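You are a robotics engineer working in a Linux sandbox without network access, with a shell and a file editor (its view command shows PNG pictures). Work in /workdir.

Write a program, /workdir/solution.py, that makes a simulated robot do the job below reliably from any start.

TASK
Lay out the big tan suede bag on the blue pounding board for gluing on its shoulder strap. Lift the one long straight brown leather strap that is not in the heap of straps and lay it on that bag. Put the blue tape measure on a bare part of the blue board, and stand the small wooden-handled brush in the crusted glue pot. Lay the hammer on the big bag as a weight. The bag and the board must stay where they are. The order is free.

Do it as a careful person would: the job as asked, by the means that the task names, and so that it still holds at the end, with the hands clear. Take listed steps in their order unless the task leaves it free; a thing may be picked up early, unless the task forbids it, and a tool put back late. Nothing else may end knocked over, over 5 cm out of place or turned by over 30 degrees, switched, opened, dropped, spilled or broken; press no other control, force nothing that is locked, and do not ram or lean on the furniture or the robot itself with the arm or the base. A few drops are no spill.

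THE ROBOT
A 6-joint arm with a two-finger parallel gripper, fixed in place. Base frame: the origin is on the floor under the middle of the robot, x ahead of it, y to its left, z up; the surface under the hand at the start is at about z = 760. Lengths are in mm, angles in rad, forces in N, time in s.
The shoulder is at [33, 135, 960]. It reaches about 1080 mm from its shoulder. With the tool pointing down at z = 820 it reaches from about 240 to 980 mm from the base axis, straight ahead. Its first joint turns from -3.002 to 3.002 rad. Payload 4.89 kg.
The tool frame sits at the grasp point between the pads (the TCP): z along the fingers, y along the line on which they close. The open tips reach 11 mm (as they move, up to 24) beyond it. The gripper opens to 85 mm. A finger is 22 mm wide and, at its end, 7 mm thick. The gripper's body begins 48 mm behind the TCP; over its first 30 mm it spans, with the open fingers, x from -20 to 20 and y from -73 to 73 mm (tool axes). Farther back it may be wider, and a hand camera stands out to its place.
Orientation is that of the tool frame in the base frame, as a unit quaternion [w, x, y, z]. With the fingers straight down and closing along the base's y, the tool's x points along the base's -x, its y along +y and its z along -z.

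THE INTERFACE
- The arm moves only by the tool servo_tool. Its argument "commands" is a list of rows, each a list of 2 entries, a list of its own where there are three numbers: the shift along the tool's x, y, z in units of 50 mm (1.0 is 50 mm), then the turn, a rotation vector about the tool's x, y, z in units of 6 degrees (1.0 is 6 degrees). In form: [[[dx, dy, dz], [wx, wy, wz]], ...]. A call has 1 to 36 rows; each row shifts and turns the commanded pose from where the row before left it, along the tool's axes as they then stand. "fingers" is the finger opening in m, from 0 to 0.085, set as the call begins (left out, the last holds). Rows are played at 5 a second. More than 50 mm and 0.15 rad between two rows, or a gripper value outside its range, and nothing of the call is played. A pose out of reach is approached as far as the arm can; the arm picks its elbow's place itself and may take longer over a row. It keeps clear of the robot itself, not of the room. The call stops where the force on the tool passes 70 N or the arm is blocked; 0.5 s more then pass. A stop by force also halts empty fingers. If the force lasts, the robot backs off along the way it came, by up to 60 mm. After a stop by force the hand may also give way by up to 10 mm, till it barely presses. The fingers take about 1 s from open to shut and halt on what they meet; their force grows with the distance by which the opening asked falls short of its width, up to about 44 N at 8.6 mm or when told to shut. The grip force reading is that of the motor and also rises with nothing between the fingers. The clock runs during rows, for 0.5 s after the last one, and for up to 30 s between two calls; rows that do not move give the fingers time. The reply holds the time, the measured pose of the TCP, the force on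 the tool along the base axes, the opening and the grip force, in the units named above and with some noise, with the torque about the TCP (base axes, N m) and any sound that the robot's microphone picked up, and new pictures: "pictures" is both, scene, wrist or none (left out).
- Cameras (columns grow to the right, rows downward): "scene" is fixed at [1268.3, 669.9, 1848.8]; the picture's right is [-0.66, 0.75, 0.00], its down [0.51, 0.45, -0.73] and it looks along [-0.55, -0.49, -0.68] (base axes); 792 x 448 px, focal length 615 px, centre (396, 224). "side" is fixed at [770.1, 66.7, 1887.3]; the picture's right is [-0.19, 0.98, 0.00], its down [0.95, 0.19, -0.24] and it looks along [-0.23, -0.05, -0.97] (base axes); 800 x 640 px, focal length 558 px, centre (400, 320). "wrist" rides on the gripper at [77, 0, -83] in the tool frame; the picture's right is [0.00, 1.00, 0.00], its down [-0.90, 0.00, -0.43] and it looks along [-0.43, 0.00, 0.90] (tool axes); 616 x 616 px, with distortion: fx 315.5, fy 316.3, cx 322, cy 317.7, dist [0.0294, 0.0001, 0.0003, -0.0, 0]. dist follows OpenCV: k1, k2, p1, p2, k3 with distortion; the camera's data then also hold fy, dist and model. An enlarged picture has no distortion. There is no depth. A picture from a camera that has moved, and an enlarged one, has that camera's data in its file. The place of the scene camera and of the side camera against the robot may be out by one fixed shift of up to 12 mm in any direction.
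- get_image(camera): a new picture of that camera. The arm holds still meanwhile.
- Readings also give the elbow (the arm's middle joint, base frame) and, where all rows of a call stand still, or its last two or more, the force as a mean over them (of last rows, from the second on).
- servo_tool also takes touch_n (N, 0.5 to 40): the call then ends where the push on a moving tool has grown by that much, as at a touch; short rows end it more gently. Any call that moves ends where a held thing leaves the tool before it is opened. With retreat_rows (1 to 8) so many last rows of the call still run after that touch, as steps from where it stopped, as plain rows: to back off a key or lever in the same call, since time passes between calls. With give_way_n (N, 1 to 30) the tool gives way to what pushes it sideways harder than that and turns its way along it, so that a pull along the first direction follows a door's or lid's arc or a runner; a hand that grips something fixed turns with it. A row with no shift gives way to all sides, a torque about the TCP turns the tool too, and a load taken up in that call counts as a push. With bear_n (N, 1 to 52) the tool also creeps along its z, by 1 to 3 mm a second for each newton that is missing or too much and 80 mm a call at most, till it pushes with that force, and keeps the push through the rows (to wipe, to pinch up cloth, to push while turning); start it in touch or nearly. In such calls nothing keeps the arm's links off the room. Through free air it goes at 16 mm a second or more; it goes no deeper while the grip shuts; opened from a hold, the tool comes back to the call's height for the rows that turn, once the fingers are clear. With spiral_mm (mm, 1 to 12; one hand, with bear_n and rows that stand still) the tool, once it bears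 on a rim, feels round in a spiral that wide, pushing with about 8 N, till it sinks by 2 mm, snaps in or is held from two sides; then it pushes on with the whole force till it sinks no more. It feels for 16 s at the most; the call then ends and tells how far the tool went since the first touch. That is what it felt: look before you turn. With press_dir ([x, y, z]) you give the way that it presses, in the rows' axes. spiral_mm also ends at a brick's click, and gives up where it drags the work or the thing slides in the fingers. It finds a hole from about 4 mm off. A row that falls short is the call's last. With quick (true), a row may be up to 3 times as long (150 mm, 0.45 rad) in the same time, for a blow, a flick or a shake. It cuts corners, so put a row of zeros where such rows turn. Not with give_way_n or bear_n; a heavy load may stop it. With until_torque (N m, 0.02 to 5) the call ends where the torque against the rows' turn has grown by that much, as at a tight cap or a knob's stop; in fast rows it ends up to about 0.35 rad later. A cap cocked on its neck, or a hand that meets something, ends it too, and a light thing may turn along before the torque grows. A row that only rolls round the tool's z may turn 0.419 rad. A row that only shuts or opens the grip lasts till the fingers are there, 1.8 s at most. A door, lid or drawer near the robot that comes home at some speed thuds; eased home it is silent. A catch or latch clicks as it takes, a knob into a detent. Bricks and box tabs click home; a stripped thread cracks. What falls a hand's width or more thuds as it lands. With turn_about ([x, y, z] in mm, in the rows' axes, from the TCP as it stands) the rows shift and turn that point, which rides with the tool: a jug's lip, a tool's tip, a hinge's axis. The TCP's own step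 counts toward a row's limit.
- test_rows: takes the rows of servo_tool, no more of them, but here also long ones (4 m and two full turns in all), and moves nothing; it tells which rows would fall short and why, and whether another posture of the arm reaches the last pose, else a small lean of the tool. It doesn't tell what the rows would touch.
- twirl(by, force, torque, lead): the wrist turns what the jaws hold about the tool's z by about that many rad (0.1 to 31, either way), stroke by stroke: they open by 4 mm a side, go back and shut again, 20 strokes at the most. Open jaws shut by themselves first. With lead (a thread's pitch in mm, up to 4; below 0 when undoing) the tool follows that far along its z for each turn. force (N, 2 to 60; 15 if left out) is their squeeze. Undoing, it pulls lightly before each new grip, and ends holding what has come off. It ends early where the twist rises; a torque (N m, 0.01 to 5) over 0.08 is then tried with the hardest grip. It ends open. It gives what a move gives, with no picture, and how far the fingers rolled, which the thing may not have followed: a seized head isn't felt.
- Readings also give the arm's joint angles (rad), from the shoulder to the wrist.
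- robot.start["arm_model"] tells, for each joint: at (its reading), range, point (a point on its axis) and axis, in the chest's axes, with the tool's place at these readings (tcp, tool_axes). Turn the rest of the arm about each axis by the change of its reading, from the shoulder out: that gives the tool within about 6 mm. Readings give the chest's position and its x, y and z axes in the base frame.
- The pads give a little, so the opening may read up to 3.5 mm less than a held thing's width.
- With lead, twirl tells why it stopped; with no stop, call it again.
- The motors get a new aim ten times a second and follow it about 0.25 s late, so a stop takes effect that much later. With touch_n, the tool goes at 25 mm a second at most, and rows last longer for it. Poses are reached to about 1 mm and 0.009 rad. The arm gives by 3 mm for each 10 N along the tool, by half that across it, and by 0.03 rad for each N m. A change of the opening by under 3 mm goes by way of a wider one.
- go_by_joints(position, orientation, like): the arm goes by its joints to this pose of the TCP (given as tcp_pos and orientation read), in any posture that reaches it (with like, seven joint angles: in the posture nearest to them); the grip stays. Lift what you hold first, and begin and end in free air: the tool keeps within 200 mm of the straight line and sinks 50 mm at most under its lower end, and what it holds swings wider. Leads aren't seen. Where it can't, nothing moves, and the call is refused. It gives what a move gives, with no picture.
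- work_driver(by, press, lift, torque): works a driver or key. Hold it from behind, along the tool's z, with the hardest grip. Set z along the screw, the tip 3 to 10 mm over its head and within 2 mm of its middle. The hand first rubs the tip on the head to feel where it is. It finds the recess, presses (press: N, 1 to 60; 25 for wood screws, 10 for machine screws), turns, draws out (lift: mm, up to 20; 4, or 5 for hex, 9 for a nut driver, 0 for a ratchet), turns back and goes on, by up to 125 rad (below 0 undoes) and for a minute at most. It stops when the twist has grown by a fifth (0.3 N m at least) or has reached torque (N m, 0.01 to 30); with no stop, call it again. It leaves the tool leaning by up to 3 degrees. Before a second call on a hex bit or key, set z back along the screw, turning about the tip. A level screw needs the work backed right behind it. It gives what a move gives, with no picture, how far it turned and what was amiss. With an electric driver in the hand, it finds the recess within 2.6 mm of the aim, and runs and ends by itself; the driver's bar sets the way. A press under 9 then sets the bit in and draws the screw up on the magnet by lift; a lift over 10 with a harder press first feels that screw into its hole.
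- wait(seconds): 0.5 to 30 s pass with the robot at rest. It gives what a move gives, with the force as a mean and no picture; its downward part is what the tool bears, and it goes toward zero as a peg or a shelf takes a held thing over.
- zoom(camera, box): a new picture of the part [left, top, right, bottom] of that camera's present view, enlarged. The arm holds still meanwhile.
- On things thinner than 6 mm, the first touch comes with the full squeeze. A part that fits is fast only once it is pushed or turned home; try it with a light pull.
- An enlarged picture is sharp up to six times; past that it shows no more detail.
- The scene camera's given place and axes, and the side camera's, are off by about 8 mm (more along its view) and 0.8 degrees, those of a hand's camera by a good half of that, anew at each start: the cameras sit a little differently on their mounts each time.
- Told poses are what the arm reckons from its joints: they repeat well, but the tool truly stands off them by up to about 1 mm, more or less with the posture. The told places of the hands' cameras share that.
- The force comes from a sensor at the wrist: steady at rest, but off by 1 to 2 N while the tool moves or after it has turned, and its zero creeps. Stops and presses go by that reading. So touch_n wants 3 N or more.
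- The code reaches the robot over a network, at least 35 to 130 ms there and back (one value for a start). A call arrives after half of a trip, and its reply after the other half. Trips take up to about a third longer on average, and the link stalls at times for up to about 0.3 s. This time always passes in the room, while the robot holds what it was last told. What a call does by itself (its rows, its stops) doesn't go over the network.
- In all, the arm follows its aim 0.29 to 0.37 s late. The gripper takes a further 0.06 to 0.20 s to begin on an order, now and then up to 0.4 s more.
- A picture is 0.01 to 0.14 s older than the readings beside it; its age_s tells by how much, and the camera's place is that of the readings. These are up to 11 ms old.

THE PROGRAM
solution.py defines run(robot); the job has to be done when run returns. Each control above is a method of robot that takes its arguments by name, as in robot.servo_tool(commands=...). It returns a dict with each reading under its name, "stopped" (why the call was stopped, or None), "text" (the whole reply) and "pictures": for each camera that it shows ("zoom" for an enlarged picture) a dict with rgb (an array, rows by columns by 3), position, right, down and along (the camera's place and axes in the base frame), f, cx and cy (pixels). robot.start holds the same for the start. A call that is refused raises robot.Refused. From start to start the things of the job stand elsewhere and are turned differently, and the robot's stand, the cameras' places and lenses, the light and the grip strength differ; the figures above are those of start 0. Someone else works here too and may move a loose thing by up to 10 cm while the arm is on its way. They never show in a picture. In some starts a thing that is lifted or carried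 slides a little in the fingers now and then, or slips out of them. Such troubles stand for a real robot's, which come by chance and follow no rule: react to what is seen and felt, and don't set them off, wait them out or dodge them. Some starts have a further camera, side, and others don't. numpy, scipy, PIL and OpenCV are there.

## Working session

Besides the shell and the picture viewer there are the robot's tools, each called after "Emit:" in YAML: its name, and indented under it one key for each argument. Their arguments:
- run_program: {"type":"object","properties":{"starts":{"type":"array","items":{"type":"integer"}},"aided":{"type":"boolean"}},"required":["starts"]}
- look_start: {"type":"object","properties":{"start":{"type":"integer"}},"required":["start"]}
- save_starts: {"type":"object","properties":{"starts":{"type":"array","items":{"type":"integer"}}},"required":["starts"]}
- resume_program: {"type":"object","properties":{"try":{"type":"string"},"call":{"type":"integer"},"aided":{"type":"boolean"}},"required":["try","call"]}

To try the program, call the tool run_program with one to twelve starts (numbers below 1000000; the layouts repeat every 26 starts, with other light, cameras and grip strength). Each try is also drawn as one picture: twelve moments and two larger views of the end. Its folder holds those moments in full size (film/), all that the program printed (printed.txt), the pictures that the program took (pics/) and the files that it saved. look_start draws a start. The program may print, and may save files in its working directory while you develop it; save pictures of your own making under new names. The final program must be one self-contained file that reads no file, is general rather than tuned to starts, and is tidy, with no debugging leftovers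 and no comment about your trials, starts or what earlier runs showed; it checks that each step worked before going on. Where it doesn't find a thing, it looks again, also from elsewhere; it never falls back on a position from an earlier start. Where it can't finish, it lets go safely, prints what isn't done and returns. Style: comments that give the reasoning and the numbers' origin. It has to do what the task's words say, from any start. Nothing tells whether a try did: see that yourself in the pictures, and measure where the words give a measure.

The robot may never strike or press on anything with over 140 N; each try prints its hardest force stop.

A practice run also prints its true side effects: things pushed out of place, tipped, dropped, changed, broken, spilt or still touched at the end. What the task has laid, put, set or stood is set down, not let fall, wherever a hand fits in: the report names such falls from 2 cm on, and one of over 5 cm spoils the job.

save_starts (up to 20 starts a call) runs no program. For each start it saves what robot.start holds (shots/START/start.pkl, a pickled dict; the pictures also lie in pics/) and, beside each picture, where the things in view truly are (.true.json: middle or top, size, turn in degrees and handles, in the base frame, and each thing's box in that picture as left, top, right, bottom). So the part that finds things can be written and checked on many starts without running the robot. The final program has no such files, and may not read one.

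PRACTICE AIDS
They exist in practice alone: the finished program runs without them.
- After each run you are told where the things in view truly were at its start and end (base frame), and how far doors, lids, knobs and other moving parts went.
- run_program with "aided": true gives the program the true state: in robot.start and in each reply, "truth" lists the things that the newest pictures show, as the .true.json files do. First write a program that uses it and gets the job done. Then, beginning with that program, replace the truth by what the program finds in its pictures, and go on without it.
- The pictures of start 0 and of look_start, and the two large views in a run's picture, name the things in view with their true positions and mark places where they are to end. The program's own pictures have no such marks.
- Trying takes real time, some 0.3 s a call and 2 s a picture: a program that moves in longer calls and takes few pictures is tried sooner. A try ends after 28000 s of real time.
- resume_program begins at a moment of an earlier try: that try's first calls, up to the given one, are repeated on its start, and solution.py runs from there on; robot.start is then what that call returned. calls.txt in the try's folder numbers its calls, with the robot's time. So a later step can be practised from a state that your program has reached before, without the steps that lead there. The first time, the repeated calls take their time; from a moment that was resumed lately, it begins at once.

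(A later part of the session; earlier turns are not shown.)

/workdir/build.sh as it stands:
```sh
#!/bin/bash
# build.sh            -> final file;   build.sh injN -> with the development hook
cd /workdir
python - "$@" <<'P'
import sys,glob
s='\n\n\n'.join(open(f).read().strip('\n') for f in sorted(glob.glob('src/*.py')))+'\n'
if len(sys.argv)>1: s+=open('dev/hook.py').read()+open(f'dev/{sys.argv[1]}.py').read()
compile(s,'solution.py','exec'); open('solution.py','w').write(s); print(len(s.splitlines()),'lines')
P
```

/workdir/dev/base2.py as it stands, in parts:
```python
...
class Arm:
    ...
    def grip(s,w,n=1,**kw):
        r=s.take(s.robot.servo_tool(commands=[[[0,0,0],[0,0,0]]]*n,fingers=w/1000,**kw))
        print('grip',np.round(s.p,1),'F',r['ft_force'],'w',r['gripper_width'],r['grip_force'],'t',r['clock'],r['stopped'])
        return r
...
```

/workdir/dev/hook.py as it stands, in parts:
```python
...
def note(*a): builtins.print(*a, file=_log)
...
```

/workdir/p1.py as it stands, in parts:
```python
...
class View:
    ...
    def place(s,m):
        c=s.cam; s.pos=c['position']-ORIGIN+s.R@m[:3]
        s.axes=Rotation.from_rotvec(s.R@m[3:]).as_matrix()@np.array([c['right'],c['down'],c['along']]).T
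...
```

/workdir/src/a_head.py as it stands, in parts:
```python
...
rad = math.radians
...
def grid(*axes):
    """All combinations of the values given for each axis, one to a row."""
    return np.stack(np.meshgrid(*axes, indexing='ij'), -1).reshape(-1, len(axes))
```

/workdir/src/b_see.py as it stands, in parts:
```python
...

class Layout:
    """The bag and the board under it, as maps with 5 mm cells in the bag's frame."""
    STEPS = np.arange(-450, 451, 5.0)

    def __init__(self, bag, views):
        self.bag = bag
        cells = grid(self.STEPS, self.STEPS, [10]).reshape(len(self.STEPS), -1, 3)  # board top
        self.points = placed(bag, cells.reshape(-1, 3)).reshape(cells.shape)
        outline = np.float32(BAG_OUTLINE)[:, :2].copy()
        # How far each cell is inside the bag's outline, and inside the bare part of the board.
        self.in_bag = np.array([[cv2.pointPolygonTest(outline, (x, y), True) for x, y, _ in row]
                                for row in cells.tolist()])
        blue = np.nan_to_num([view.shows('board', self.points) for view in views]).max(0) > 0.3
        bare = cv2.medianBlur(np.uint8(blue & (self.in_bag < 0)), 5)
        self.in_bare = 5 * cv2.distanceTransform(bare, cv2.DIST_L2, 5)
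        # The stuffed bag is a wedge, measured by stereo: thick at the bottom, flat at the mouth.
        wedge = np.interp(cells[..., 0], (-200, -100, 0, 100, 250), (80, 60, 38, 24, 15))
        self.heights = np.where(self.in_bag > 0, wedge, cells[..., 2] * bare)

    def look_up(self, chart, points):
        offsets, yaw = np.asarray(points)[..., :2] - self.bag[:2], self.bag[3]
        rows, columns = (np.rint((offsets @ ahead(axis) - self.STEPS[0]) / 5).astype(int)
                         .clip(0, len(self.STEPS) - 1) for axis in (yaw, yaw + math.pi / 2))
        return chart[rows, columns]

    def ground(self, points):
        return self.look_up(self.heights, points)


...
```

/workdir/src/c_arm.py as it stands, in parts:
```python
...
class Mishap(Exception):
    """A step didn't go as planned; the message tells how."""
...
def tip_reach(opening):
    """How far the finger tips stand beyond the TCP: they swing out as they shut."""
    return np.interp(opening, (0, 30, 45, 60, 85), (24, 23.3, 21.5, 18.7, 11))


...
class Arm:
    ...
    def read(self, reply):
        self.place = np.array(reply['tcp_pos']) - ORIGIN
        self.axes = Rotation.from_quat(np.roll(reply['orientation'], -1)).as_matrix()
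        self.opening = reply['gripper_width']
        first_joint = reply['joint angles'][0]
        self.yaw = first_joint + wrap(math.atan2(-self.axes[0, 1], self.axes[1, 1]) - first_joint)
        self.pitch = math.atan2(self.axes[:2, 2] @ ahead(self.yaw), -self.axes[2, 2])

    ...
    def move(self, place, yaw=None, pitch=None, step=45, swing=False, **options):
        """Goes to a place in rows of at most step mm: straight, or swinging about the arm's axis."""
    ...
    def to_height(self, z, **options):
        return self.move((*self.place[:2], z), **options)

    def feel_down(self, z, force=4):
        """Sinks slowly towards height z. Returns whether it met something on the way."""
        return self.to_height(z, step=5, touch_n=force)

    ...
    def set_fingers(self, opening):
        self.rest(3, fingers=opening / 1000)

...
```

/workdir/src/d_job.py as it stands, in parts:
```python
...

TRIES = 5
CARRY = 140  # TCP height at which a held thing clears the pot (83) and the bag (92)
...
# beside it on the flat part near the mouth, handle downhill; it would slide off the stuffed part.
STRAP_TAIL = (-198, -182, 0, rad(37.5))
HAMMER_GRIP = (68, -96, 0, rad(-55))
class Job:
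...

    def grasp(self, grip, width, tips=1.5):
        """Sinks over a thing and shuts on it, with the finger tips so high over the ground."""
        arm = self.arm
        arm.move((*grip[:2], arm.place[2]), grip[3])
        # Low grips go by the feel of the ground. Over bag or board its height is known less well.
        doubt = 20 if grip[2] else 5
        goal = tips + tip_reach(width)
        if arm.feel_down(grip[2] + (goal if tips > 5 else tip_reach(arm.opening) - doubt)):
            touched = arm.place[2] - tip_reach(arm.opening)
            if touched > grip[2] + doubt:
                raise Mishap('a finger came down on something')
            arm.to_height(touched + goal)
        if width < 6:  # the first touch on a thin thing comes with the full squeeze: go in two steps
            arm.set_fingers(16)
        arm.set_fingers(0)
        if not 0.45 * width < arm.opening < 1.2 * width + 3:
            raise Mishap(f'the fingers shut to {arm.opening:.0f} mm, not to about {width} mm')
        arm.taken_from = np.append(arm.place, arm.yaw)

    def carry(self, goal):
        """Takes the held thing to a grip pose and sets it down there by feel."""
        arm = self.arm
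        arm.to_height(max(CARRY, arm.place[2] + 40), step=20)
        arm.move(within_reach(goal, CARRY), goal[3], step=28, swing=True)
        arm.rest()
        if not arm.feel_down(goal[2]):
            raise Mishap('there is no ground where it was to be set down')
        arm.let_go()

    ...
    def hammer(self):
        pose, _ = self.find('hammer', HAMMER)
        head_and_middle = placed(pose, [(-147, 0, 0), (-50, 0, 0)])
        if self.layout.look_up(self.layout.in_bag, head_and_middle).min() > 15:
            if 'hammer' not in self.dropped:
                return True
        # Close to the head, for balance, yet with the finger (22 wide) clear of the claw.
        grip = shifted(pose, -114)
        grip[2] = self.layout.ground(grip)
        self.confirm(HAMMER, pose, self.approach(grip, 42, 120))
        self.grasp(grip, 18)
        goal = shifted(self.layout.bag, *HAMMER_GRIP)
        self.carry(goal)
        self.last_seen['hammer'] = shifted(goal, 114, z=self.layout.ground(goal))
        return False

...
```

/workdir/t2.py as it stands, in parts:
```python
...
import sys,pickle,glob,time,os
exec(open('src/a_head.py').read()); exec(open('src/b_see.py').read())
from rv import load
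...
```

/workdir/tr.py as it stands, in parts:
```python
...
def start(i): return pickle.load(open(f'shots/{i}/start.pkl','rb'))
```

```bash
cd /workdir; cut -c1-200 runs/013_start130/log.txt | sed -n 20,260p | grep -v "rows2 " | sed 's/stopped in row//; s/the force on the tool changed by as much as was asked.*/TOUCH/; s/Tq \[[^]]*\]//'
```

```text
  pic 6 find_bag/survey
  22 rows9 [ 351.1 -483.8  440.8] F [1.6, -0.5, 0.4]  w 85.2 t 26.6 {'fingers': 0.085} 
  pic 7 find_bag/survey
  25 rows19 [432.9 192.5 469.4] F [-0.6, 0.3, -0.5]  w 85.2 t 34.0 {'fingers': 0.085} 
  pic 8 find_bag/look_over_bag
   fit BAG r250 0.74 [643.1 305.5   0. ] 0 err 
STEP hammer
  28 rows19 [ 642.9 -387.7  219.1] F [0.4, 0.3, -0.3]  w 85.2 t 41.0 {'fingers': 0.085} 
  pic 9 hammer/find ([575.0, -308.0, 14.0], -90.0, 2, None)
   fit HAMMER r160 0.54 [ 591.5 -356.5    0. ] 269 err [48.5 16.5 -1.4]
  31 rows8 [ 593.9 -241.8  219.3] F [3.3, -1.6, 1.1]  w 42.0 t 44.7 {'fingers': 0.042} 
  32 rows3 [ 594.9 -242.3  120.4] F [2.5, -0.5, 1.3]  w 42.0 t 46.1  
  pic 10 hammer/approach ([575.0, -308.0, 14.0], -90.0, 2, None)
   fit HAMMER r30 0.53 [ 591.5 -358.     0. ] 270 err [50.  16.5  0.2]
  35 rows1 [ 594.8 -242.2  120.7] F [2.2, -0.3, 1.2]  w 42.0 t 48.4  
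  36 rows21 [ 594.3 -243.3   21.9] F [-0.2, -0.2, 0.5]  w 42.0 t 53.4 {'touch_n': 4}  21: TOUCH
  37 rows1 [ 594.3 -243.    25. ] F [-0.6, 0.3, -1.1]  w 42.0 t 54.3  
  38 rows3 [ 594.2 -243.1   25.2] F [0.3, -0.5, -0.5]  w 18.8 t 56.2 {'fingers': 0.0} 
  39 rows6 [ 594.6 -243.2  135.4] F [0.3, 0.7, -0.5]  w 0.0 t 58.3   6: the held thing left the tool; the commanded pose is now the measured one
PRINT hammer: it slipped out of the fingers
  40 rows3 [ 594.7 -243.2  135.3] F [-0.2, 0.2, -0.2]  w 16.0 t 60.0 {'fingers': 0.016} 
  41 rows3 [ 594.5 -242.9  219.4] F [0.2, -0.3, -0.3]  w 16.0 t 61.2  
  42 rows1 [ 594.8 -243.3  220.6] F [0.5, -0.2, -0.5]  w 16.0 t 62.1  
STEP hammer
  43 rows9 [ 651.6 -266.8  219.8] F [-2.3, 0.7, -1.4]  w 84.8 t 64.6 {'fingers': 0.085} 
  pic 11 hammer/find ([576.0, -312.0, 14.0], -91.0, 2, None)
   fit HAMMER r160 0.57 [ 590.6 -361.2    0. ] 270 err [48.9 15.5  0.8]
  46 rows3 [ 644.2 -393.8  219.7] F [-1.6, -1.1, -1.6]  w 84.8 t 67.4 {'fingers': 0.085} 
  pic 12 hammer/find ([576.0, -312.0, 14.0], -91.0, 2, None)
   fit HAMMER r160 0.54 [ 590.6 -360.7    0. ] 267 err [48.4 15.4 -1.7]
  49 rows8 [ 596.9 -246.2  220.3] F [-0.4, -0.9, -0.1]  w 42.0 t 71.2 {'fingers': 0.042} 
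  50 rows3 [ 595.7 -247.1  119.7] F [1.1, -0.2, 0.3]  w 42.0 t 72.5  
  pic 13 hammer/approach ([576.0, -312.0, 14.0], -91.0, 2, None)
   fit HAMMER r30 0.55 [ 593.6 -362.2    0. ] 272 err [49.9 18.5  2.9]
  53 rows1 [ 595.7 -247.1  120. ] F [1.1, -0.7, 0.5]  w 42.0 t 74.8  
  54 rows21 [ 596.1 -246.6   21.8] F [-0.8, 1.4, 0.7]  w 42.0 t 79.8 {'touch_n': 4}  21: TOUCH
  55 rows1 [ 596.1 -246.7   25. ] F [-0.9, 1.0, -1.1]  w 42.0 t 80.7  
  56 rows3 [ 595.9 -246.6   25. ] F [0.1, 0.8, -0.7]  w 18.5 t 82.6 {'fingers': 0.0} 
  57 rows6 [ 595.5 -246.2  140.4] F [-0.2, -0.4, -5.7]  w 18.5 t 84.5  
  58 rows19 [709.8 209.9 138.5] F [-2.0, 1.2, -4.9]  w 18.5 t 89.0  
  60 rows28 [709.4 209.7  41.4] F [0.3, 0.9, -3.0]  w 18.5 t 95.1 {'touch_n': 4}  22: TOUCH
  61 rows3 [709.4 209.7  41.4] F [-0.2, -0.1, -0.6]  w 34.8 t 96.8 {'fingers': 0.0345} 
RESULT False cpu 0.7
STEP hammer
  62 rows6 [708.7 209.7 220.3] F [0.9, 0.3, -0.3]  w 34.8 t 98.7  
  63 rows8 [836.9 124.2 248.1] F [-1.6, 0.6, -1.8]  w 85.2 t 101.0 {'fingers': 0.085} 
  pic 14 hammer/find ([735.0, 147.0, 33.0], -55.0, 2, None)
   fit HAMMER r160 0.53 [775.9 114.8  21.9] 306 err [49.8 15.1  0.6]
RESULT True cpu 0.3
STEP tape
  66 rows10 [437.3 -30.2 218.9] F [-0.6, 0.7, -1.0]  w 85.2 t 106.2 {'fingers': 0.085} 
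  pic 15 tape/find ([372.0, -27.0, 33.0], 73.0, 1, None)
   fit TAPE_ON_EDGE r160 0.69 [374. -26.   0.] 72 err [ 1.5 -1.6 -0.6]
   bare_spot [561.51483   25.921356  10.      ] 70.0
  69 rows10 [374.3 -25.3 220. ] F [-3.6, 0.8, -1.7]  w 60.5 t 110.2 {'fingers': 0.06} 
  70 rows3 [373.1 -26.2 129.8] F [-4.0, -0.6, -2.0]  w 60.5 t 111.5  
  pic 16 tape/approach ([372.0, -27.0, 33.0], 73.0, 1, None)
   fit TAPE_ON_EDGE r30 0.62 [375.  -23.5   0. ] 73 err [ 4.2 -1.8 -0.3]
  73 rows1 [375.  -26.3 130.3] F [-4.6, -0.2, -2.1]  w 60.5 t 113.7  
  74 rows20 [374.9 -26.3  31.5] F [0.3, 0.4, 0.0]  w 60.5 t 118.4 {'touch_n': 4} 
  75 rows3 [374.8 -26.2  31.7] F [-0.1, 0.1, 0.3]  w 34.0 t 120.3 {'fingers': 0.0} 
  76 rows6 [373.9 -26.5 140.1] F [0.9, 1.0, -2.7]  w 34.0 t 122.2  
  77 rows12 [562.   25.4 139.2] F [3.1, 0.4, 0.4]  w 0.0 t 125.3  
PRINT tape: it slipped out of the fingers
  78 rows3 [561.7  25.5 139.3] F [2.8, 0.7, 0.3]  w 16.0 t 127.0 {'fingers': 0.016} 
  79 rows3 [561.1  25.8 220.2] F [2.8, 0.6, 0.4]  w 16.0 t 128.3  
  80 rows1 [562.7  25.8 220.4] F [2.8, 0.2, 0.4]  w 16.0 t 129.2  
STEP tape
  pic 17 tape/find ([522.0, 11.0, 43.0], 14.0, 1, None)
   fit TAPE_ON_EDGE r160 0.65 [523.   10.4  10. ] 14 err [ 0.8 -0.8  0.2]
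   bare_spot [561.51483   25.921356  10.      ] 70.0
  84 rows3 [522.6   9.9 220.3] F [2.6, 0.3, -0.2]  w 60.5 t 133.7 {'fingers': 0.06} 
  pic 18 tape/approach ([522.0, 11.0, 43.0], 14.0, 1, None)
   fit TAPE_ON_EDGE r30 0.57 [526.5  10.9  10. ] 15 err [ 4.3 -1.2  1. ]
  88 rows1 [523.1  10.3 139.7] F [2.6, 0.7, -0.7]  w 60.5 t 137.0  
  89 rows20 [523.1  10.   41.6] F [-0.5, -0.1, 2.4]  w 60.5 t 141.7 {'touch_n': 4} 
  90 rows3 [523.2  10.2  41.6] F [-1.0, -0.4, 2.3]  w 34.0 t 143.6 {'fingers': 0.0} 
  91 rows5 [522.5  10.6 140.4] F [-0.2, -0.1, -2.3]  w 32.0 t 145.3  
  92 rows3 [561.9  26.1 139.5] F [0.5, -0.9, -1.5]  w 32.0 t 146.6  
  94 rows26 [562.3  25.7  90.6] F [-0.5, 1.3, -2.3]  w 32.0 t 150.7 {'touch_n': 4}  12: TOUCH
  95 rows3 [562.3  25.7  90.6] F [-0.6, 0.7, 0.1]  w 48.8 t 152.3 {'fingers': 0.048} 
RESULT False cpu 0.4
STEP tape
  96 rows5 [560.9  25.5 220.3] F [-0.3, 1.0, -0.8]  w 48.8 t 154.0  
  pic 19 tape/find ([560.0, 26.0, 43.0], 0.0, 1, None)
   fit TAPE_ON_EDGE r160 0.63 [562.5  25.9  10. ] 1 err [ 2.5 -0.1  0.8]
RESULT True cpu 0.2
STEP brush
  100 rows10 [ 450.6 -324.3  219.3] F [1.6, 0.4, 0.5]  w 85.2 t 159.9 {'fingers': 0.085} 
  pic 20 brush/find ([271.0, -115.0, 6.0], -173.0, 6, None)
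   fit POT r160 0.67 [ 401. -288.    0.] -7 err [-1.2  0.7 96.8]
  103 rows6 [ 354.  -135.7  219.9] F [-0.2, 0.4, 0.1]  w 85.2 t 164.8 {'fingers': 0.085} 
  pic 21 brush/find ([271.0, -115.0, 6.0], -173.0, 6, None)
   fit BRUSH r160 0.70 [ 296.5 -113.     0. ] 187 err [-25.6   1.1  -0.5]
   brush_grip (np.float64(-35.0), np.float64(-130.0), np.False_)
  106 rows20 [ 331.  -109.   220.3] F [4.1, 0.3, 1.1]  w 30.0 t 172.3 {'fingers': 0.03} 
  107 rows3 [ 332.4 -108.5  120.8] F [3.6, 0.0, 2.2]  w 30.0 t 173.6  
  pic 22 brush/approach ([271.0, -115.0, 6.0], -173.0, 6, None)
   fit BRUSH r30 0.73 [ 296.5 -113.     0. ] 186 err [-25.6   1.1  -0.7]
  110 rows1 [ 331.2 -109.6  120.7] F [4.7, 0.8, 1.8]  w 30.0 t 175.9  
  111 rows21 [ 330.8 -109.3   23.1] F [-0.2, -0.4, 0.9]  w 30.0 t 180.9 {'touch_n': 4}  21: TOUCH
  112 rows1 [ 330.9 -109.5   24.3] F [-0.5, -0.3, 0.0]  w 30.0 t 181.8  
  113 rows3 [ 330.9 -109.5   24.3] F [-0.3, -0.4, 0.4]  w 12.8 t 183.7 {'fingers': 0.0} 
  114 rows3 [ 330.8 -109.4   36.6] F [-0.5, -0.2, -0.9]  w 12.8 t 185.0  
  115 rows13 [459.6 -94.2  36. ] F [-0.7, -0.4, 0.8]  w 12.8 t 190.9 {'touch_n': 6} 
  116 rows8 [459.  -94.5 221.4] F [0.1, -0.6, 0.7]  w 12.8 t 193.2  
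  117 rows8 [ 373.9 -344.9  219.3] F [-1.1, -0.6, 0.4]  w 12.8 t 195.5  
  pic 23 brush ([348.0, -399.0, 201.0], -116.0, 0, None)
   fit POT r160 0.69 [ 402. -289.    0.] -6 err [-0.5  1.9 97.7]
  120 rows13 [ 399.8 -294.5  263.7] F [-1.3, -1.5, 1.3]  w 12.8 t 200.2  
  121 rows1 [ 400.  -293.7  238.1] F [-0.5, -1.3, 2.7]  w 12.8 t 201.0  
  123 rows17 [ 399.7 -293.7  168.8] F [-0.7, -0.7, -0.6]  w 12.8 t 206.0 {'touch_n': 3}  16: TOUCH
  124 rows1 [ 399.6 -293.9  171.3] F [-0.6, 0.1, -0.6]  w 12.8 t 206.8  
  125 rows8 [ 412.7 -265.1  171.5] F [-1.2, -1.7, -1.4]  w 12.8 t 209.2  
  126 rows1 [ 412.5 -265.5  168.7] F [-0.1, -0.4, 0.9]  w 12.8 t 210.1  
  127 rows3 [ 412.6 -265.5  168.7] F [0.4, 0.1, -0.5]  w 25.2 t 211.6 {'fingers': 0.0248} 
  128 rows4 [ 389.  -314.7  174.2] F [0.1, -0.1, -1.0]  w 25.2 t 213.1  
  129 rows13 [ 362.3 -369.3  301. ] F [0.3, -0.2, -3.6]  w 24.8 t 216.4  
RESULT False cpu 4.4
STEP brush
  130 rows10 [ 452.7 -325.9  218.8] F [-3.9, 0.3, -2.9]  w 85.2 t 219.1 {'fingers': 0.085} 
  pic 24 brush/find ([418.0, -255.0, 108.0], -116.0, 84, None)
   fit POT r160 0.61 [ 402.5 -285.     0. ] -6 err [-1.1  0.3 97.3]
RESULT True cpu 0.2
STEP strap
  133 rows16 [288.  104.  220.7] F [-6.1, 0.3, -4.6]  w 45.2 t 225.7 {'fingers': 0.045} 
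  pic 25 strap/approach ([290.0, -51.0, 1.0], None, None, 1.0)
  137 rows1 [288.1 103.2 170.2] F [-7.0, 1.0, -4.1]  w 45.2 t 228.9  
  138 rows31 [288.9 102.9  22.8] F [1.5, -0.4, 6.0]  w 36.0 t 235.9 {'touch_n': 4}  31: TOUCH
  139 rows1 [287.6 103.1  22.7] F [0.6, 1.1, -1.0]  w 44.8 t 236.8  
  140 rows3 [287.8 103.1  23.7] F [0.0, 0.8, 2.6]  w 21.5 t 239.1 {'fingers': 0.016} 
  141 rows3 [287.8 103.1  23.7] F [-0.3, 0.5, 2.8]  w 21.5 t 240.5 {'fingers': 0.0} 
PRINT strap: the fingers shut to 22 mm, not to about 3 mm
  142 rows3 [287.8 103.1  22.7] F [1.0, 0.1, -0.8]  w 37.5 t 242.4 {'fingers': 0.0375} 
  143 rows7 [287.3 103.1 220.5] F [0.4, 0.2, -1.3]  w 37.5 t 244.5  
  144 rows1 [288.4 103.1 220.4] F [0.8, 0.1, -1.0]  w 37.5 t 245.4  
STEP strap
  145 rows1 [287.7 103.5 219.5] F [1.3, -1.1, 0.0]  w 44.8 t 247.9 {'fingers': 0.045} 
  pic 26 strap/approach ([291.0, -50.0, 1.0], None, None, 1.0)
  149 rows1 [289.8 103.8 170.1] F [-1.0, -0.3, -0.4]  w 44.8 t 251.1  
  150 rows31 [290.1 103.9  21.7] F [1.9, 0.0, 0.4]  w 44.8 t 258.1 {'touch_n': 4}  31: TOUCH
  151 rows1 [290.2 103.9  23.7] F [2.1, 0.1, -1.6]  w 44.8 t 259.0  
  152 rows3 [290.1 103.9  24.2] F [1.5, 0.5, -0.8]  w 17.2 t 260.8 {'fingers': 0.016} 
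  153 rows3 [290.  103.5  24.2] F [1.3, 0.6, -0.5]  w 3.5 t 263.1 {'fingers': 0.0} 
  154 rows20 [292.6 -46.8 584. ] F [0.8, 0.3, -1.1]  w 3.5 t 267.8  
  155 rows15 [487.3 157.9 585.6] F [3.1, -0.6, -1.4]  w 3.5 t 271.5  
  156 rows6 [487.5 158.  585.5] F [2.7, 0.0, -1.3]  w 3.5 t 273.4  
  157 rows4 [495.4 164.3 524.7] F [3.0, 0.7, -1.2]  w 3.5 t 274.9  
  158 rows9 [579.8 226.7 405.2] F [3.7, 0.2, -1.6]  w 3.5 t 277.4  
  159 rows15 [703.9 320.5 199.6] F [3.4, 0.4, -2.2]  w 3.5 t 281.1  
  160 rows8 [798.4 393.7 119.3] F [4.2, 0.1, -1.0]  w 3.5 t 283.4  
  161 rows3 [819.6 410.1  75.5] F [3.9, 0.7, -0.7]  w 3.5 t 284.6  
  162 rows11 [821.8 410.2  49.4] F [0.2, 0.4, 1.2]  w 3.5 t 286.9 {'touch_n': 3}  8: TOUCH
  163 rows3 [821.9 409.9  49.2] F [-0.2, -2.0, -1.4]  w 45.2 t 288.8 {'fingers': 0.0455} 
  164 rows3 [774.2 375.4 148.6] F [0.0, 0.6, -0.3]  w 45.5 t 290.1  
RESULT False cpu 1.2
STEP strap
  165 rows5 [774.2 375.7 220.5] F [-0.7, -0.8, 0.5]  w 45.5 t 291.8  
  166 rows9 [526.  249.3 470.7] F [0.8, -0.4, 0.3]  w 85.2 t 294.4 {'fingers': 0.085} 
  pic 27 strap/look_over_bag ([711.0, 326.0, 29.0], None, None, 1.0)
RESULT True cpu 0.1
PRINT All done.
```

View /workdir/runs/013_start130/film.png

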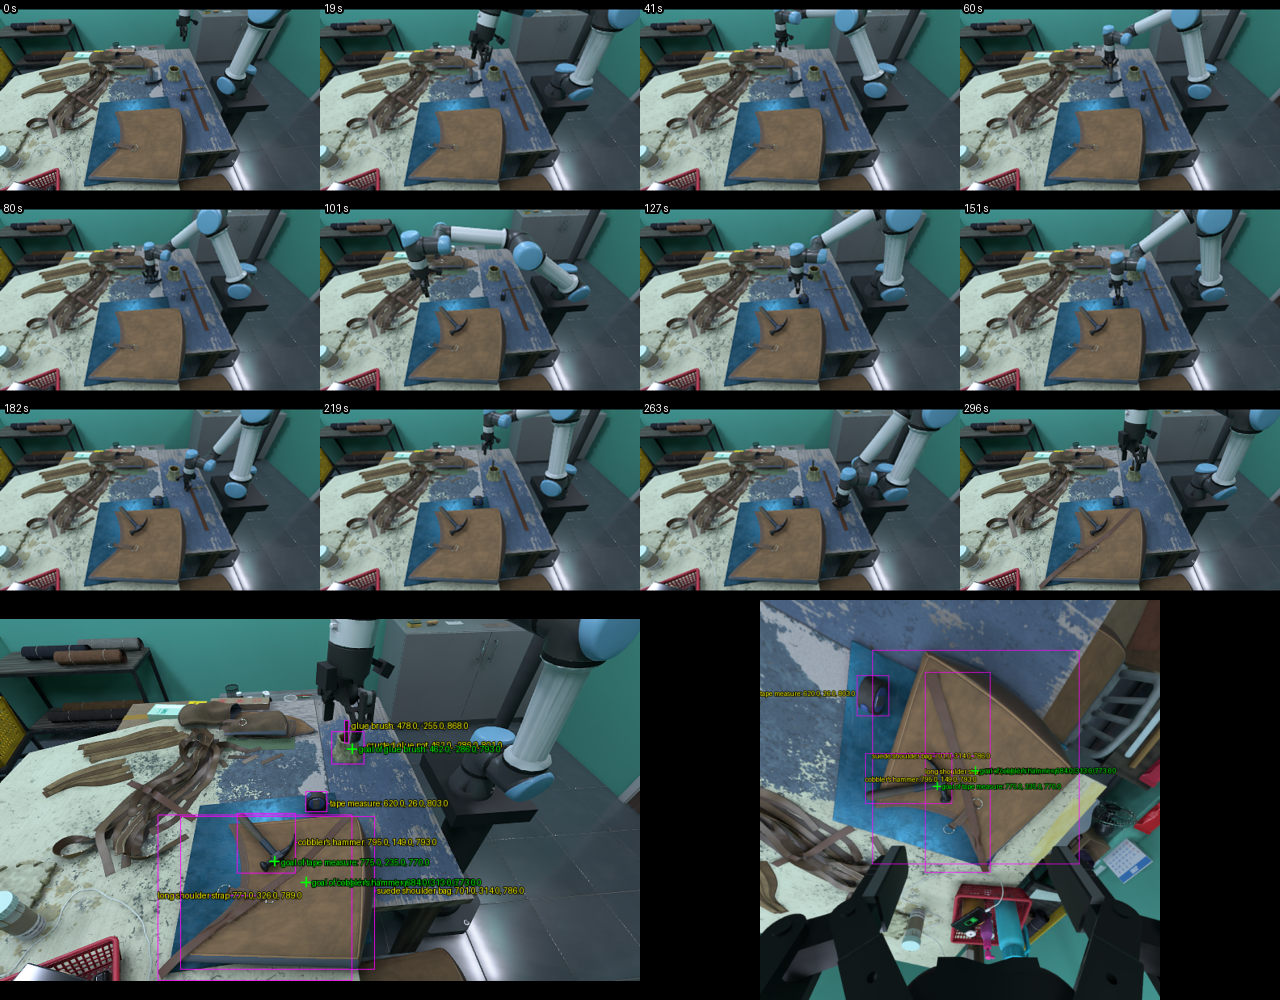

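```bash
cd /workdir && python - <<'E'
s=open('src/d_job.py').read()
a=s.index('    def grasp('); b=s.index('    def carry(')
s=s[:a]+'''    def grasp(self, grip, width, tips):
        """Sinks over a thing of this width and shuts on it, with the tips so high off the ground."""
        arm, ground = self.arm, grip[2]
        arm.move((*grip[:2], arm.place[2]), grip[3])
        reach = tip_reach(arm.opening)
        doubt = 20 if ground > BOARD_TOP else 5  # the bag's height is known only roughly
        if arm.feel_down(ground + reach + max(doubt, tips) + 3):
            raise Mishap('a finger came down on something')
        # A low grip needs the ground's height to the millimetre, so the tips feel for it.
        if arm.feel_down(ground + reach + (tips if tips > 5 else -doubt), step=2):
            ground = arm.place[2] - reach
            arm.to_height(arm.place[2] + 5)  # takes the load off, which bends the arm
        arm.to_height(ground + tips + tip_reach(width))
        if width < 6:  # the first touch on a thin thing comes with the full squeeze: go in two steps
            arm.set_fingers(16)
        arm.set_fingers(0)
        if not 0.45 * width < arm.opening < 1.2 * width + 3:
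            raise Mishap(f'the fingers shut to {arm.opening:.0f} mm, not to about {width} mm')
        arm.taken_from = np.append(arm.place, arm.yaw)

'''+s[b:]
s=s.replace("self.grasp(grip, 18)","self.grasp(grip, 18, tips=1.5)")
s=s.replace("STRAP_TAIL = (-198, -182, 0, rad(37.5))","STRAP_TAIL = (-218, -197, 0, rad(37.5))")
s=s.replace("TRIES = 5","TRIES = 6")
open('src/d_job.py','w').write(s)
s=open('src/c_arm.py').read()
s=s.replace('''    def feel_down(self, z, force=4):
        """Sinks slowly towards height z. Returns whether it met something on the way."""
        return self.to_height(z, step=5, touch_n=force)''','''    def feel_down(self, z, force=4, step=4):
        """Sinks slowly towards height z. Returns whether it met something on the way. The arm
        stops 0.3 s late and gives 3 mm for 10 N, so 4 mm rows press with 20 N at the most."""
        return self.to_height(z, step=step, touch_n=force)''')
open('src/c_arm.py','w').write(s)
s=open('src/b_see.py').read()
s=s.replace("grid(self.STEPS, self.STEPS, [10]).reshape(len(self.STEPS), -1, 3)  # board top","grid(self.STEPS, self.STEPS, [BOARD_TOP]).reshape(len(self.STEPS), -1, 3)")
s=s.replace("class Layout:","BOARD_TOP = 10\n\n\nclass Layout:")
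open('src/b_see.py','w').write(s)
E
cat > dev/inj1.py <<'E'
def plan_injection(robot):
    rng = np.random.default_rng(int(abs(robot.start['tcp_pos'][2] * 10 + robot.start['tcp_pos'][0] * 1000)))
    plan = dict(hammer=(2, rng.uniform(0.3, 1)), tape=(2, rng.uniform(0.2, 1)), brush=(int(rng.integers(2, 4)), rng.uniform(0.3, 1)), strap=(int(rng.integers(1, 4)), rng.uniform(0.5, 1)))
    note('PLAN', plan); return plan
E
./build.sh inj1
```

```text
937 lines
```

Emit:
run_program:
  starts: [131,132,133,134,135,136,138,139]
  aided: true

```text
start 131: the program ran to its end; ended at 418 s after 253 calls; force stops 0; side effects: strap on the floor; hammer was dropped, not set down; cobbler's hammer was let fall 11 cm into its place; picture: runs/014_start131/film.png
truly, at the start (base frame, mm): long shoulder strap middle [400.0, -51.0, 761.0], its own corners [[379.0, 269.0, 761.0], [395.0, -371.0, 761.0], [421.0, -370.0, 761.0], [405.0, 269.0, 761.0]], 100% lying open; suede shoulder bag middle [754.0, 312.0, 788.0]; tape measure middle [294.0, 113.0, 793.0], turned 58.0 degrees; pounding board top [825.0, 235.0, 770.0], turned -87.0 degrees; glue brush middle [527.0, -167.0, 763.0], turned 124.0 degrees; crusted glue pot middle [476.0, -441.0, 801.0], turned 34.0 degrees; cobbler's hammer middle [685.0, -308.0, 774.0], turned -90.0 degrees
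truly, at the end (base frame, mm): long shoulder strap middle [272.0, -205.0, 24.0], its own corners [[452.0, -355.0, 26.0], [5.0, -247.0, 47.0], [-1.0, -222.0, 47.0], [447.0, -356.0, 0.0]], 75% lying open; suede shoulder bag middle [755.0, 313.0, 788.0]; tape measure middle [659.0, 28.0, 803.0], turned -1.0 degrees; pounding board top [825.0, 235.0, 770.0], turned -87.0 degrees; glue brush middle [501.0, -406.0, 868.0], turned -127.0 degrees; crusted glue pot middle [480.0, -433.0, 801.0], turned 33.0 degrees; cobbler's hammer middle [840.0, -16.0, 784.0], turned -67.0 degrees
hammer: it slipped out of the fingers
hammer: it is no longer where it was seen
hammer: it is no longer where it was seen
hammer: it is no longer where it was seen
hammer: it is no longer where it was seen
hammer: it is no longer where it was seen
tape: it slipped out of the fingers
brush: it slipped out of the fingers
strap: it slipped out of the fingers
Not done: the hammer isn't on the bag.

start 132: the program ran to its end; ended at 334 s after 195 calls; force stops 0; side effects: hammer was dropped, not set down; glue brush was dropped, not set down; cobbler's hammer was let fall 6 cm into its place; picture: runs/014_start132/film.png
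truly, at the start (base frame, mm): long shoulder strap middle [400.0, -51.0, 761.0], its own corners [[379.0, 269.0, 761.0], [395.0, -371.0, 761.0], [421.0, -370.0, 761.0], [405.0, 269.0, 761.0]], 100% lying open; suede shoulder bag middle [754.0, 312.0, 788.0]; tape measure middle [500.0, 30.0, 793.0], turned -90.0 degrees; pounding board top [825.0, 235.0, 770.0], turned -87.0 degrees; glue brush middle [510.0, -113.0, 763.0], turned -90.0 degrees; crusted glue pot middle [550.0, -300.0, 801.0], turned -90.0 degrees; cobbler's hammer middle [685.0, -308.0, 774.0], turned -90.0 degrees
truly, at the end (base frame, mm): long shoulder strap middle [479.0, 176.0, 780.0], its own corners [[472.0, 421.0, 761.0], [316.0, 124.0, 761.0], [328.0, 146.0, 761.0], [497.0, 425.0, 761.0]], 100% lying open; suede shoulder bag middle [754.0, 312.0, 786.0]; tape measure middle [652.0, 23.0, 803.0], turned -1.0 degrees; pounding board top [825.0, 235.0, 770.0], turned -87.0 degrees; glue brush middle [563.0, -260.0, 868.0], turned -111.0 degrees; crusted glue pot middle [552.0, -291.0, 801.0], turned -92.0 degrees; cobbler's hammer middle [877.0, 125.0, 794.0], turned -51.0 degrees
hammer: it slipped out of the fingers
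tape: it slipped out of the fingers
brush: it slipped out of the fingers
strap: it slipped out of the fingers
All done.

start 133: the program ran to its end; ended at 361 s after 197 calls; force stops 0; side effects: none; picture: runs/014_start133/film.png
truly, at the start (base frame, mm): long shoulder strap middle [400.0, -51.0, 761.0], its own corners [[379.0, 269.0, 761.0], [395.0, -371.0, 761.0], [421.0, -370.0, 761.0], [405.0, 269.0, 761.0]], 100% lying open; suede shoulder bag middle [754.0, 312.0, 788.0]; tape measure middle [516.0, -143.0, 793.0], turned 91.0 degrees; pounding board top [825.0, 235.0, 770.0], turned -87.0 degrees; glue brush middle [310.0, -195.0, 763.0], turned -101.0 degrees; crusted glue pot middle [405.0, -466.0, 801.0], turned 100.0 degrees; cobbler's hammer middle [685.0, -308.0, 774.0], turned -90.0 degrees
truly, at the end (base frame, mm): long shoulder strap middle [616.0, 152.0, 801.0], its own corners [[734.0, 396.0, 815.0], [546.0, 122.0, 837.0], [566.0, 122.0, 820.0], [756.0, 386.0, 805.0]], 91% lying open; suede shoulder bag middle [754.0, 312.0, 786.0]; tape measure middle [665.0, 26.0, 803.0], turned 179.0 degrees; pounding board top [825.0, 235.0, 770.0], turned -87.0 degrees; glue brush middle [434.0, -436.0, 868.0], turned -133.0 degrees; crusted glue pot middle [411.0, -460.0, 801.0], turned 100.0 degrees; cobbler's hammer middle [845.0, 148.0, 793.0], turned -55.0 degrees
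hammer: it slipped out of the fingers
tape: it slipped out of the fingers
brush: it slipped out of the fingers
strap: it slipped out of the fingers
All done.

start 134: the program ran to its end; ended at 1005 s after 616 calls; force stops 0; side effects: none; picture: runs/014_start134/film.png
truly, at the start (base frame, mm): long shoulder strap middle [400.0, -151.0, 761.0], its own corners [[379.0, 169.0, 761.0], [395.0, -471.0, 761.0], [421.0, -470.0, 761.0], [405.0, 169.0, 761.0]], 100% lying open; suede shoulder bag middle [754.0, 212.0, 788.0]; tape measure middle [520.0, -255.0, 793.0], turned -141.0 degrees; pounding board top [825.0, 135.0, 770.0], turned -87.0 degrees; glue brush middle [354.0, -182.0, 763.0], turned 90.0 degrees; crusted glue pot middle [488.0, -628.0, 801.0], turned -78.0 degrees; cobbler's hammer middle [685.0, -408.0, 774.0], turned -90.0 degrees
truly, at the end (base frame, mm): long shoulder strap middle [461.0, -20.0, 773.0], its own corners [[502.0, 244.0, 782.0], [246.0, -145.0, 786.0], [246.0, -140.0, 760.0], [487.0, 241.0, 761.0]], 50% lying open; suede shoulder bag middle [754.0, 213.0, 786.0]; tape measure middle [660.0, -77.0, 803.0], turned 179.0 degrees; pounding board top [825.0, 135.0, 770.0], turned -87.0 degrees; glue brush middle [417.0, -683.0, 810.0], turned -138.0 degrees; crusted glue pot middle [488.0, -628.0, 801.0], turned -78.0 degrees; cobbler's hammer middle [844.0, 47.0, 794.0], turned -56.0 degrees
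hammer: it slipped out of the fingers
hammer: it is no longer where it was seen
hammer: it is no longer where it was seen
hammer: it is no longer where it was seen
tape: it slipped out of the fingers
brush: it slipped out of the fingers
brush: the brush is nowhere to be seen
brush: the brush is nowhere to be seen
brush: the brush is nowhere to be seen
brush: the brush is nowhere to be seen
brush: the brush is nowhere to be seen
strap: it slipped out of the fingers
Not done: the brush isn't standing in the pot.

start 135: the program ran to its end; ended at 902 s after 596 calls; force stops 0; side effects: tape measure was dropped, not set down; tape measure was let fall 12 cm into its place; picture: runs/014_start135/film.png
truly, at the start (base frame, mm): long shoulder strap middle [400.0, 149.0, 762.0], its own corners [[379.0, 469.0, 761.0], [394.0, -170.0, 761.0], [420.0, -170.0, 761.0], [405.0, 469.0, 761.0]], 100% lying open; suede shoulder bag middle [754.0, 512.0, 788.0]; tape measure middle [285.0, 314.0, 793.0], turned -104.0 degrees; pounding board top [825.0, 435.0, 770.0], turned -87.0 degrees; glue brush middle [338.0, 10.0, 763.0], turned 143.0 degrees; crusted glue pot middle [510.0, -269.0, 801.0], turned -8.0 degrees; cobbler's hammer middle [685.0, -108.0, 774.0], turned -90.0 degrees
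truly, at the end (base frame, mm): long shoulder strap middle [367.0, 157.0, 771.0], its own corners [[219.0, 392.0, 741.0], [404.0, 112.0, 761.0], [428.0, 122.0, 761.0], [241.0, 404.0, 747.0]], 100% lying open; suede shoulder bag middle [755.0, 513.0, 786.0]; tape measure middle [551.0, 207.0, 776.0], turned -176.0 degrees; pounding board top [825.0, 435.0, 770.0], turned -87.0 degrees; glue brush middle [527.0, -227.0, 868.0], turned -111.0 degrees; crusted glue pot middle [515.0, -258.0, 801.0], turned -6.0 degrees; cobbler's hammer middle [846.0, 349.0, 793.0], turned -55.0 degrees
hammer: it slipped out of the fingers
tape: it slipped out of the fingers
tape: the tape is nowhere to be seen
tape: the tape is nowhere to be seen
tape: the tape is nowhere to be seen
tape: the tape is nowhere to be seen
tape: a finger came down on something
brush: it slipped out of the fingers
strap: the fingers shut to 7 mm, not to about 3 mm
strap: it slipped out of the fingers
Not done: the tape measure isn't on the bare board.

start 136: the program ran to its end; ended at 538 s after 311 calls; force stops 0; side effects: none; picture: runs/014_start136/film.png
truly, at the start (base frame, mm): long shoulder strap middle [400.0, -1.0, 762.0], its own corners [[379.0, 318.0, 761.0], [394.0, -320.0, 761.0], [420.0, -320.0, 761.0], [405.0, 319.0, 761.0]], 100% lying open; suede shoulder bag middle [754.0, 362.0, 788.0]; tape measure middle [310.0, 228.0, 793.0], turned -154.0 degrees; pounding board top [825.0, 285.0, 770.0], turned -87.0 degrees; glue brush middle [363.0, -133.0, 763.0], turned 138.0 degrees; crusted glue pot middle [460.0, -464.0, 801.0], turned -124.0 degrees; cobbler's hammer middle [685.0, -258.0, 774.0], turned -90.0 degrees; leather offcut middle [829.0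, -231.0, 761.0], its own corners [[868.0, -195.0, 761.0], [779.0, -248.0, 761.0], [790.0, -267.0, 761.0], [879.0, -214.0, 761.0]], 100% lying open
truly, at the end (base frame, mm): long shoulder strap middle [473.0, -362.0, 792.0], its own corners [[258.0, -250.0, 761.0], [557.0, -381.0, 761.0], [583.0, -383.0, 766.0], [265.0, -226.0, 769.0]], 85% lying open; suede shoulder bag middle [754.0, 362.0, 786.0]; tape measure middle [658.0, 73.0, 803.0], turned 179.0 degrees; pounding board top [825.0, 285.0, 770.0], turned -87.0 degrees; glue brush middle [493.0, -447.0, 839.0], turned -168.0 degrees; crusted glue pot middle [469.0, -452.0, 801.0], turned -125.0 degrees; cobbler's hammer middle [846.0, 194.0, 793.0], turned -55.0 degrees
hammer: it slipped out of the fingers
tape: it slipped out of the fingers
brush: the fingers shut to 0 mm, not to about 13 mm
brush: the fingers shut to 0 mm, not to about 13 mm
brush: it slipped out of the fingers
strap: it is no longer where it was seen
strap: it is no longer where it was seen
strap: it is no longer where it was seen
strap: it is no longer where it was seen
strap: it is no longer where it was seen
strap: it is no longer where it was seen
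Not done: the strap isn't on the bag.

start 138: the program ran to its end; ended at 349 s after 203 calls; force stops 0; side effects: none; picture: runs/014_start138/film.png
truly, at the start (base frame, mm): long shoulder strap middle [350.0, 49.0, 761.0], its own corners [[329.0, 369.0, 761.0], [345.0, -271.0, 761.0], [371.0, -270.0, 761.0], [355.0, 369.0, 761.0]], 100% lying open; suede shoulder bag middle [704.0, 412.0, 788.0]; tape measure middle [460.0, 27.0, 793.0], turned 112.0 degrees; pounding board top [775.0, 335.0, 770.0], turned -87.0 degrees; glue brush middle [466.0, -76.0, 763.0], turned 27.0 degrees; crusted glue pot middle [500.0, -200.0, 801.0], turned -90.0 degrees; cobbler's hammer middle [635.0, -208.0, 774.0], turned -90.0 degrees; leather offcut middle [779.0, -181.0, 761.0], its own corners [[818.0, -145.0, 761.0], [729.0, -198.0, 761.0], [740.0, -217.0, 761.0], [829.0, -163.0, 761.0]], 100% lying open; leather offcut middle [871.0, -184.0, 762.0], its own corners [[892.0, -153.0, 761.0], [836.0, -198.0, 761.0], [850.0, -215.0, 763.0], [905.0, -170.0, 763.0]], 100% lying open
truly, at the end (base frame, mm): long shoulder strap middle [522.0, 186.0, 798.0], its own corners [[630.0, 362.0, 806.0], [525.0, 223.0, 852.0], [537.0, 221.0, 829.0], [650.0, 356.0, 790.0]], 59% lying open; suede shoulder bag middle [704.0, 412.0, 786.0]; tape measure middle [608.0, 125.0, 803.0], turned 179.0 degrees; pounding board top [775.0, 335.0, 770.0], turned -87.0 degrees; glue brush middle [593.0, -136.0, 868.0], turned -98.0 degrees; crusted glue pot middle [589.0, -170.0, 801.0], turned -92.0 degrees; cobbler's hammer middle [793.0, 247.0, 793.0], turned -55.0 degrees
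hammer: it slipped out of the fingers
tape: it slipped out of the fingers
brush: it slipped out of the fingers
strap: it slipped out of the fingers
All done.

start 139: the program ran to its end; ended at 460 s after 269 calls; force stops 0; side effects: none; picture: runs/014_start139/film.png
truly, at the start (base frame, mm): long shoulder strap middle [350.0, -1.0, 761.0], its own corners [[329.0, 319.0, 761.0], [345.0, -321.0, 761.0], [371.0, -320.0, 761.0], [355.0, 319.0, 761.0]], 100% lying open; suede shoulder bag middle [704.0, 362.0, 788.0]; tape measure middle [432.0, 5.0, 793.0], turned 47.0 degrees; pounding board top [775.0, 285.0, 770.0], turned -87.0 degrees; glue brush middle [280.0, -154.0, 763.0], turned -66.0 degrees; crusted glue pot middle [452.0, -365.0, 801.0], turned -175.0 degrees; cobbler's hammer middle [635.0, -258.0, 774.0], turned -90.0 degrees
truly, at the end (base frame, mm): long shoulder strap middle [508.0, 204.0, 800.0], its own corners [[685.0, 365.0, 785.0], [419.0, 140.0, 761.0], [439.0, 124.0, 761.0], [701.0, 345.0, 779.0]], 83% lying open; suede shoulder bag middle [704.0, 362.0, 786.0]; tape measure middle [608.0, 78.0, 803.0], turned 0.0 degrees; pounding board top [775.0, 285.0, 770.0], turned -87.0 degrees; glue brush middle [280.0, -154.0, 763.0], turned -66.0 degrees; crusted glue pot middle [452.0, -365.0, 801.0], turned -175.0 degrees; cobbler's hammer middle [795.0, 196.0, 793.0], turned -55.0 degrees
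hammer: it slipped out of the fingers
tape: it slipped out of the fingers
brush: the fingers shut to 0 mm, not to about 13 mm
brush: the fingers shut to 0 mm, not to about 13 mm
brush: the fingers shut to 0 mm, not to about 13 mm
brush: the fingers shut to 0 mm, not to about 13 mm
brush: the fingers shut to 0 mm, not to about 13 mm
brush: the fingers shut to 0 mm, not to about 13 mm
strap: it slipped out of the fingers
Not done: the brush isn't standing in the pot.
```

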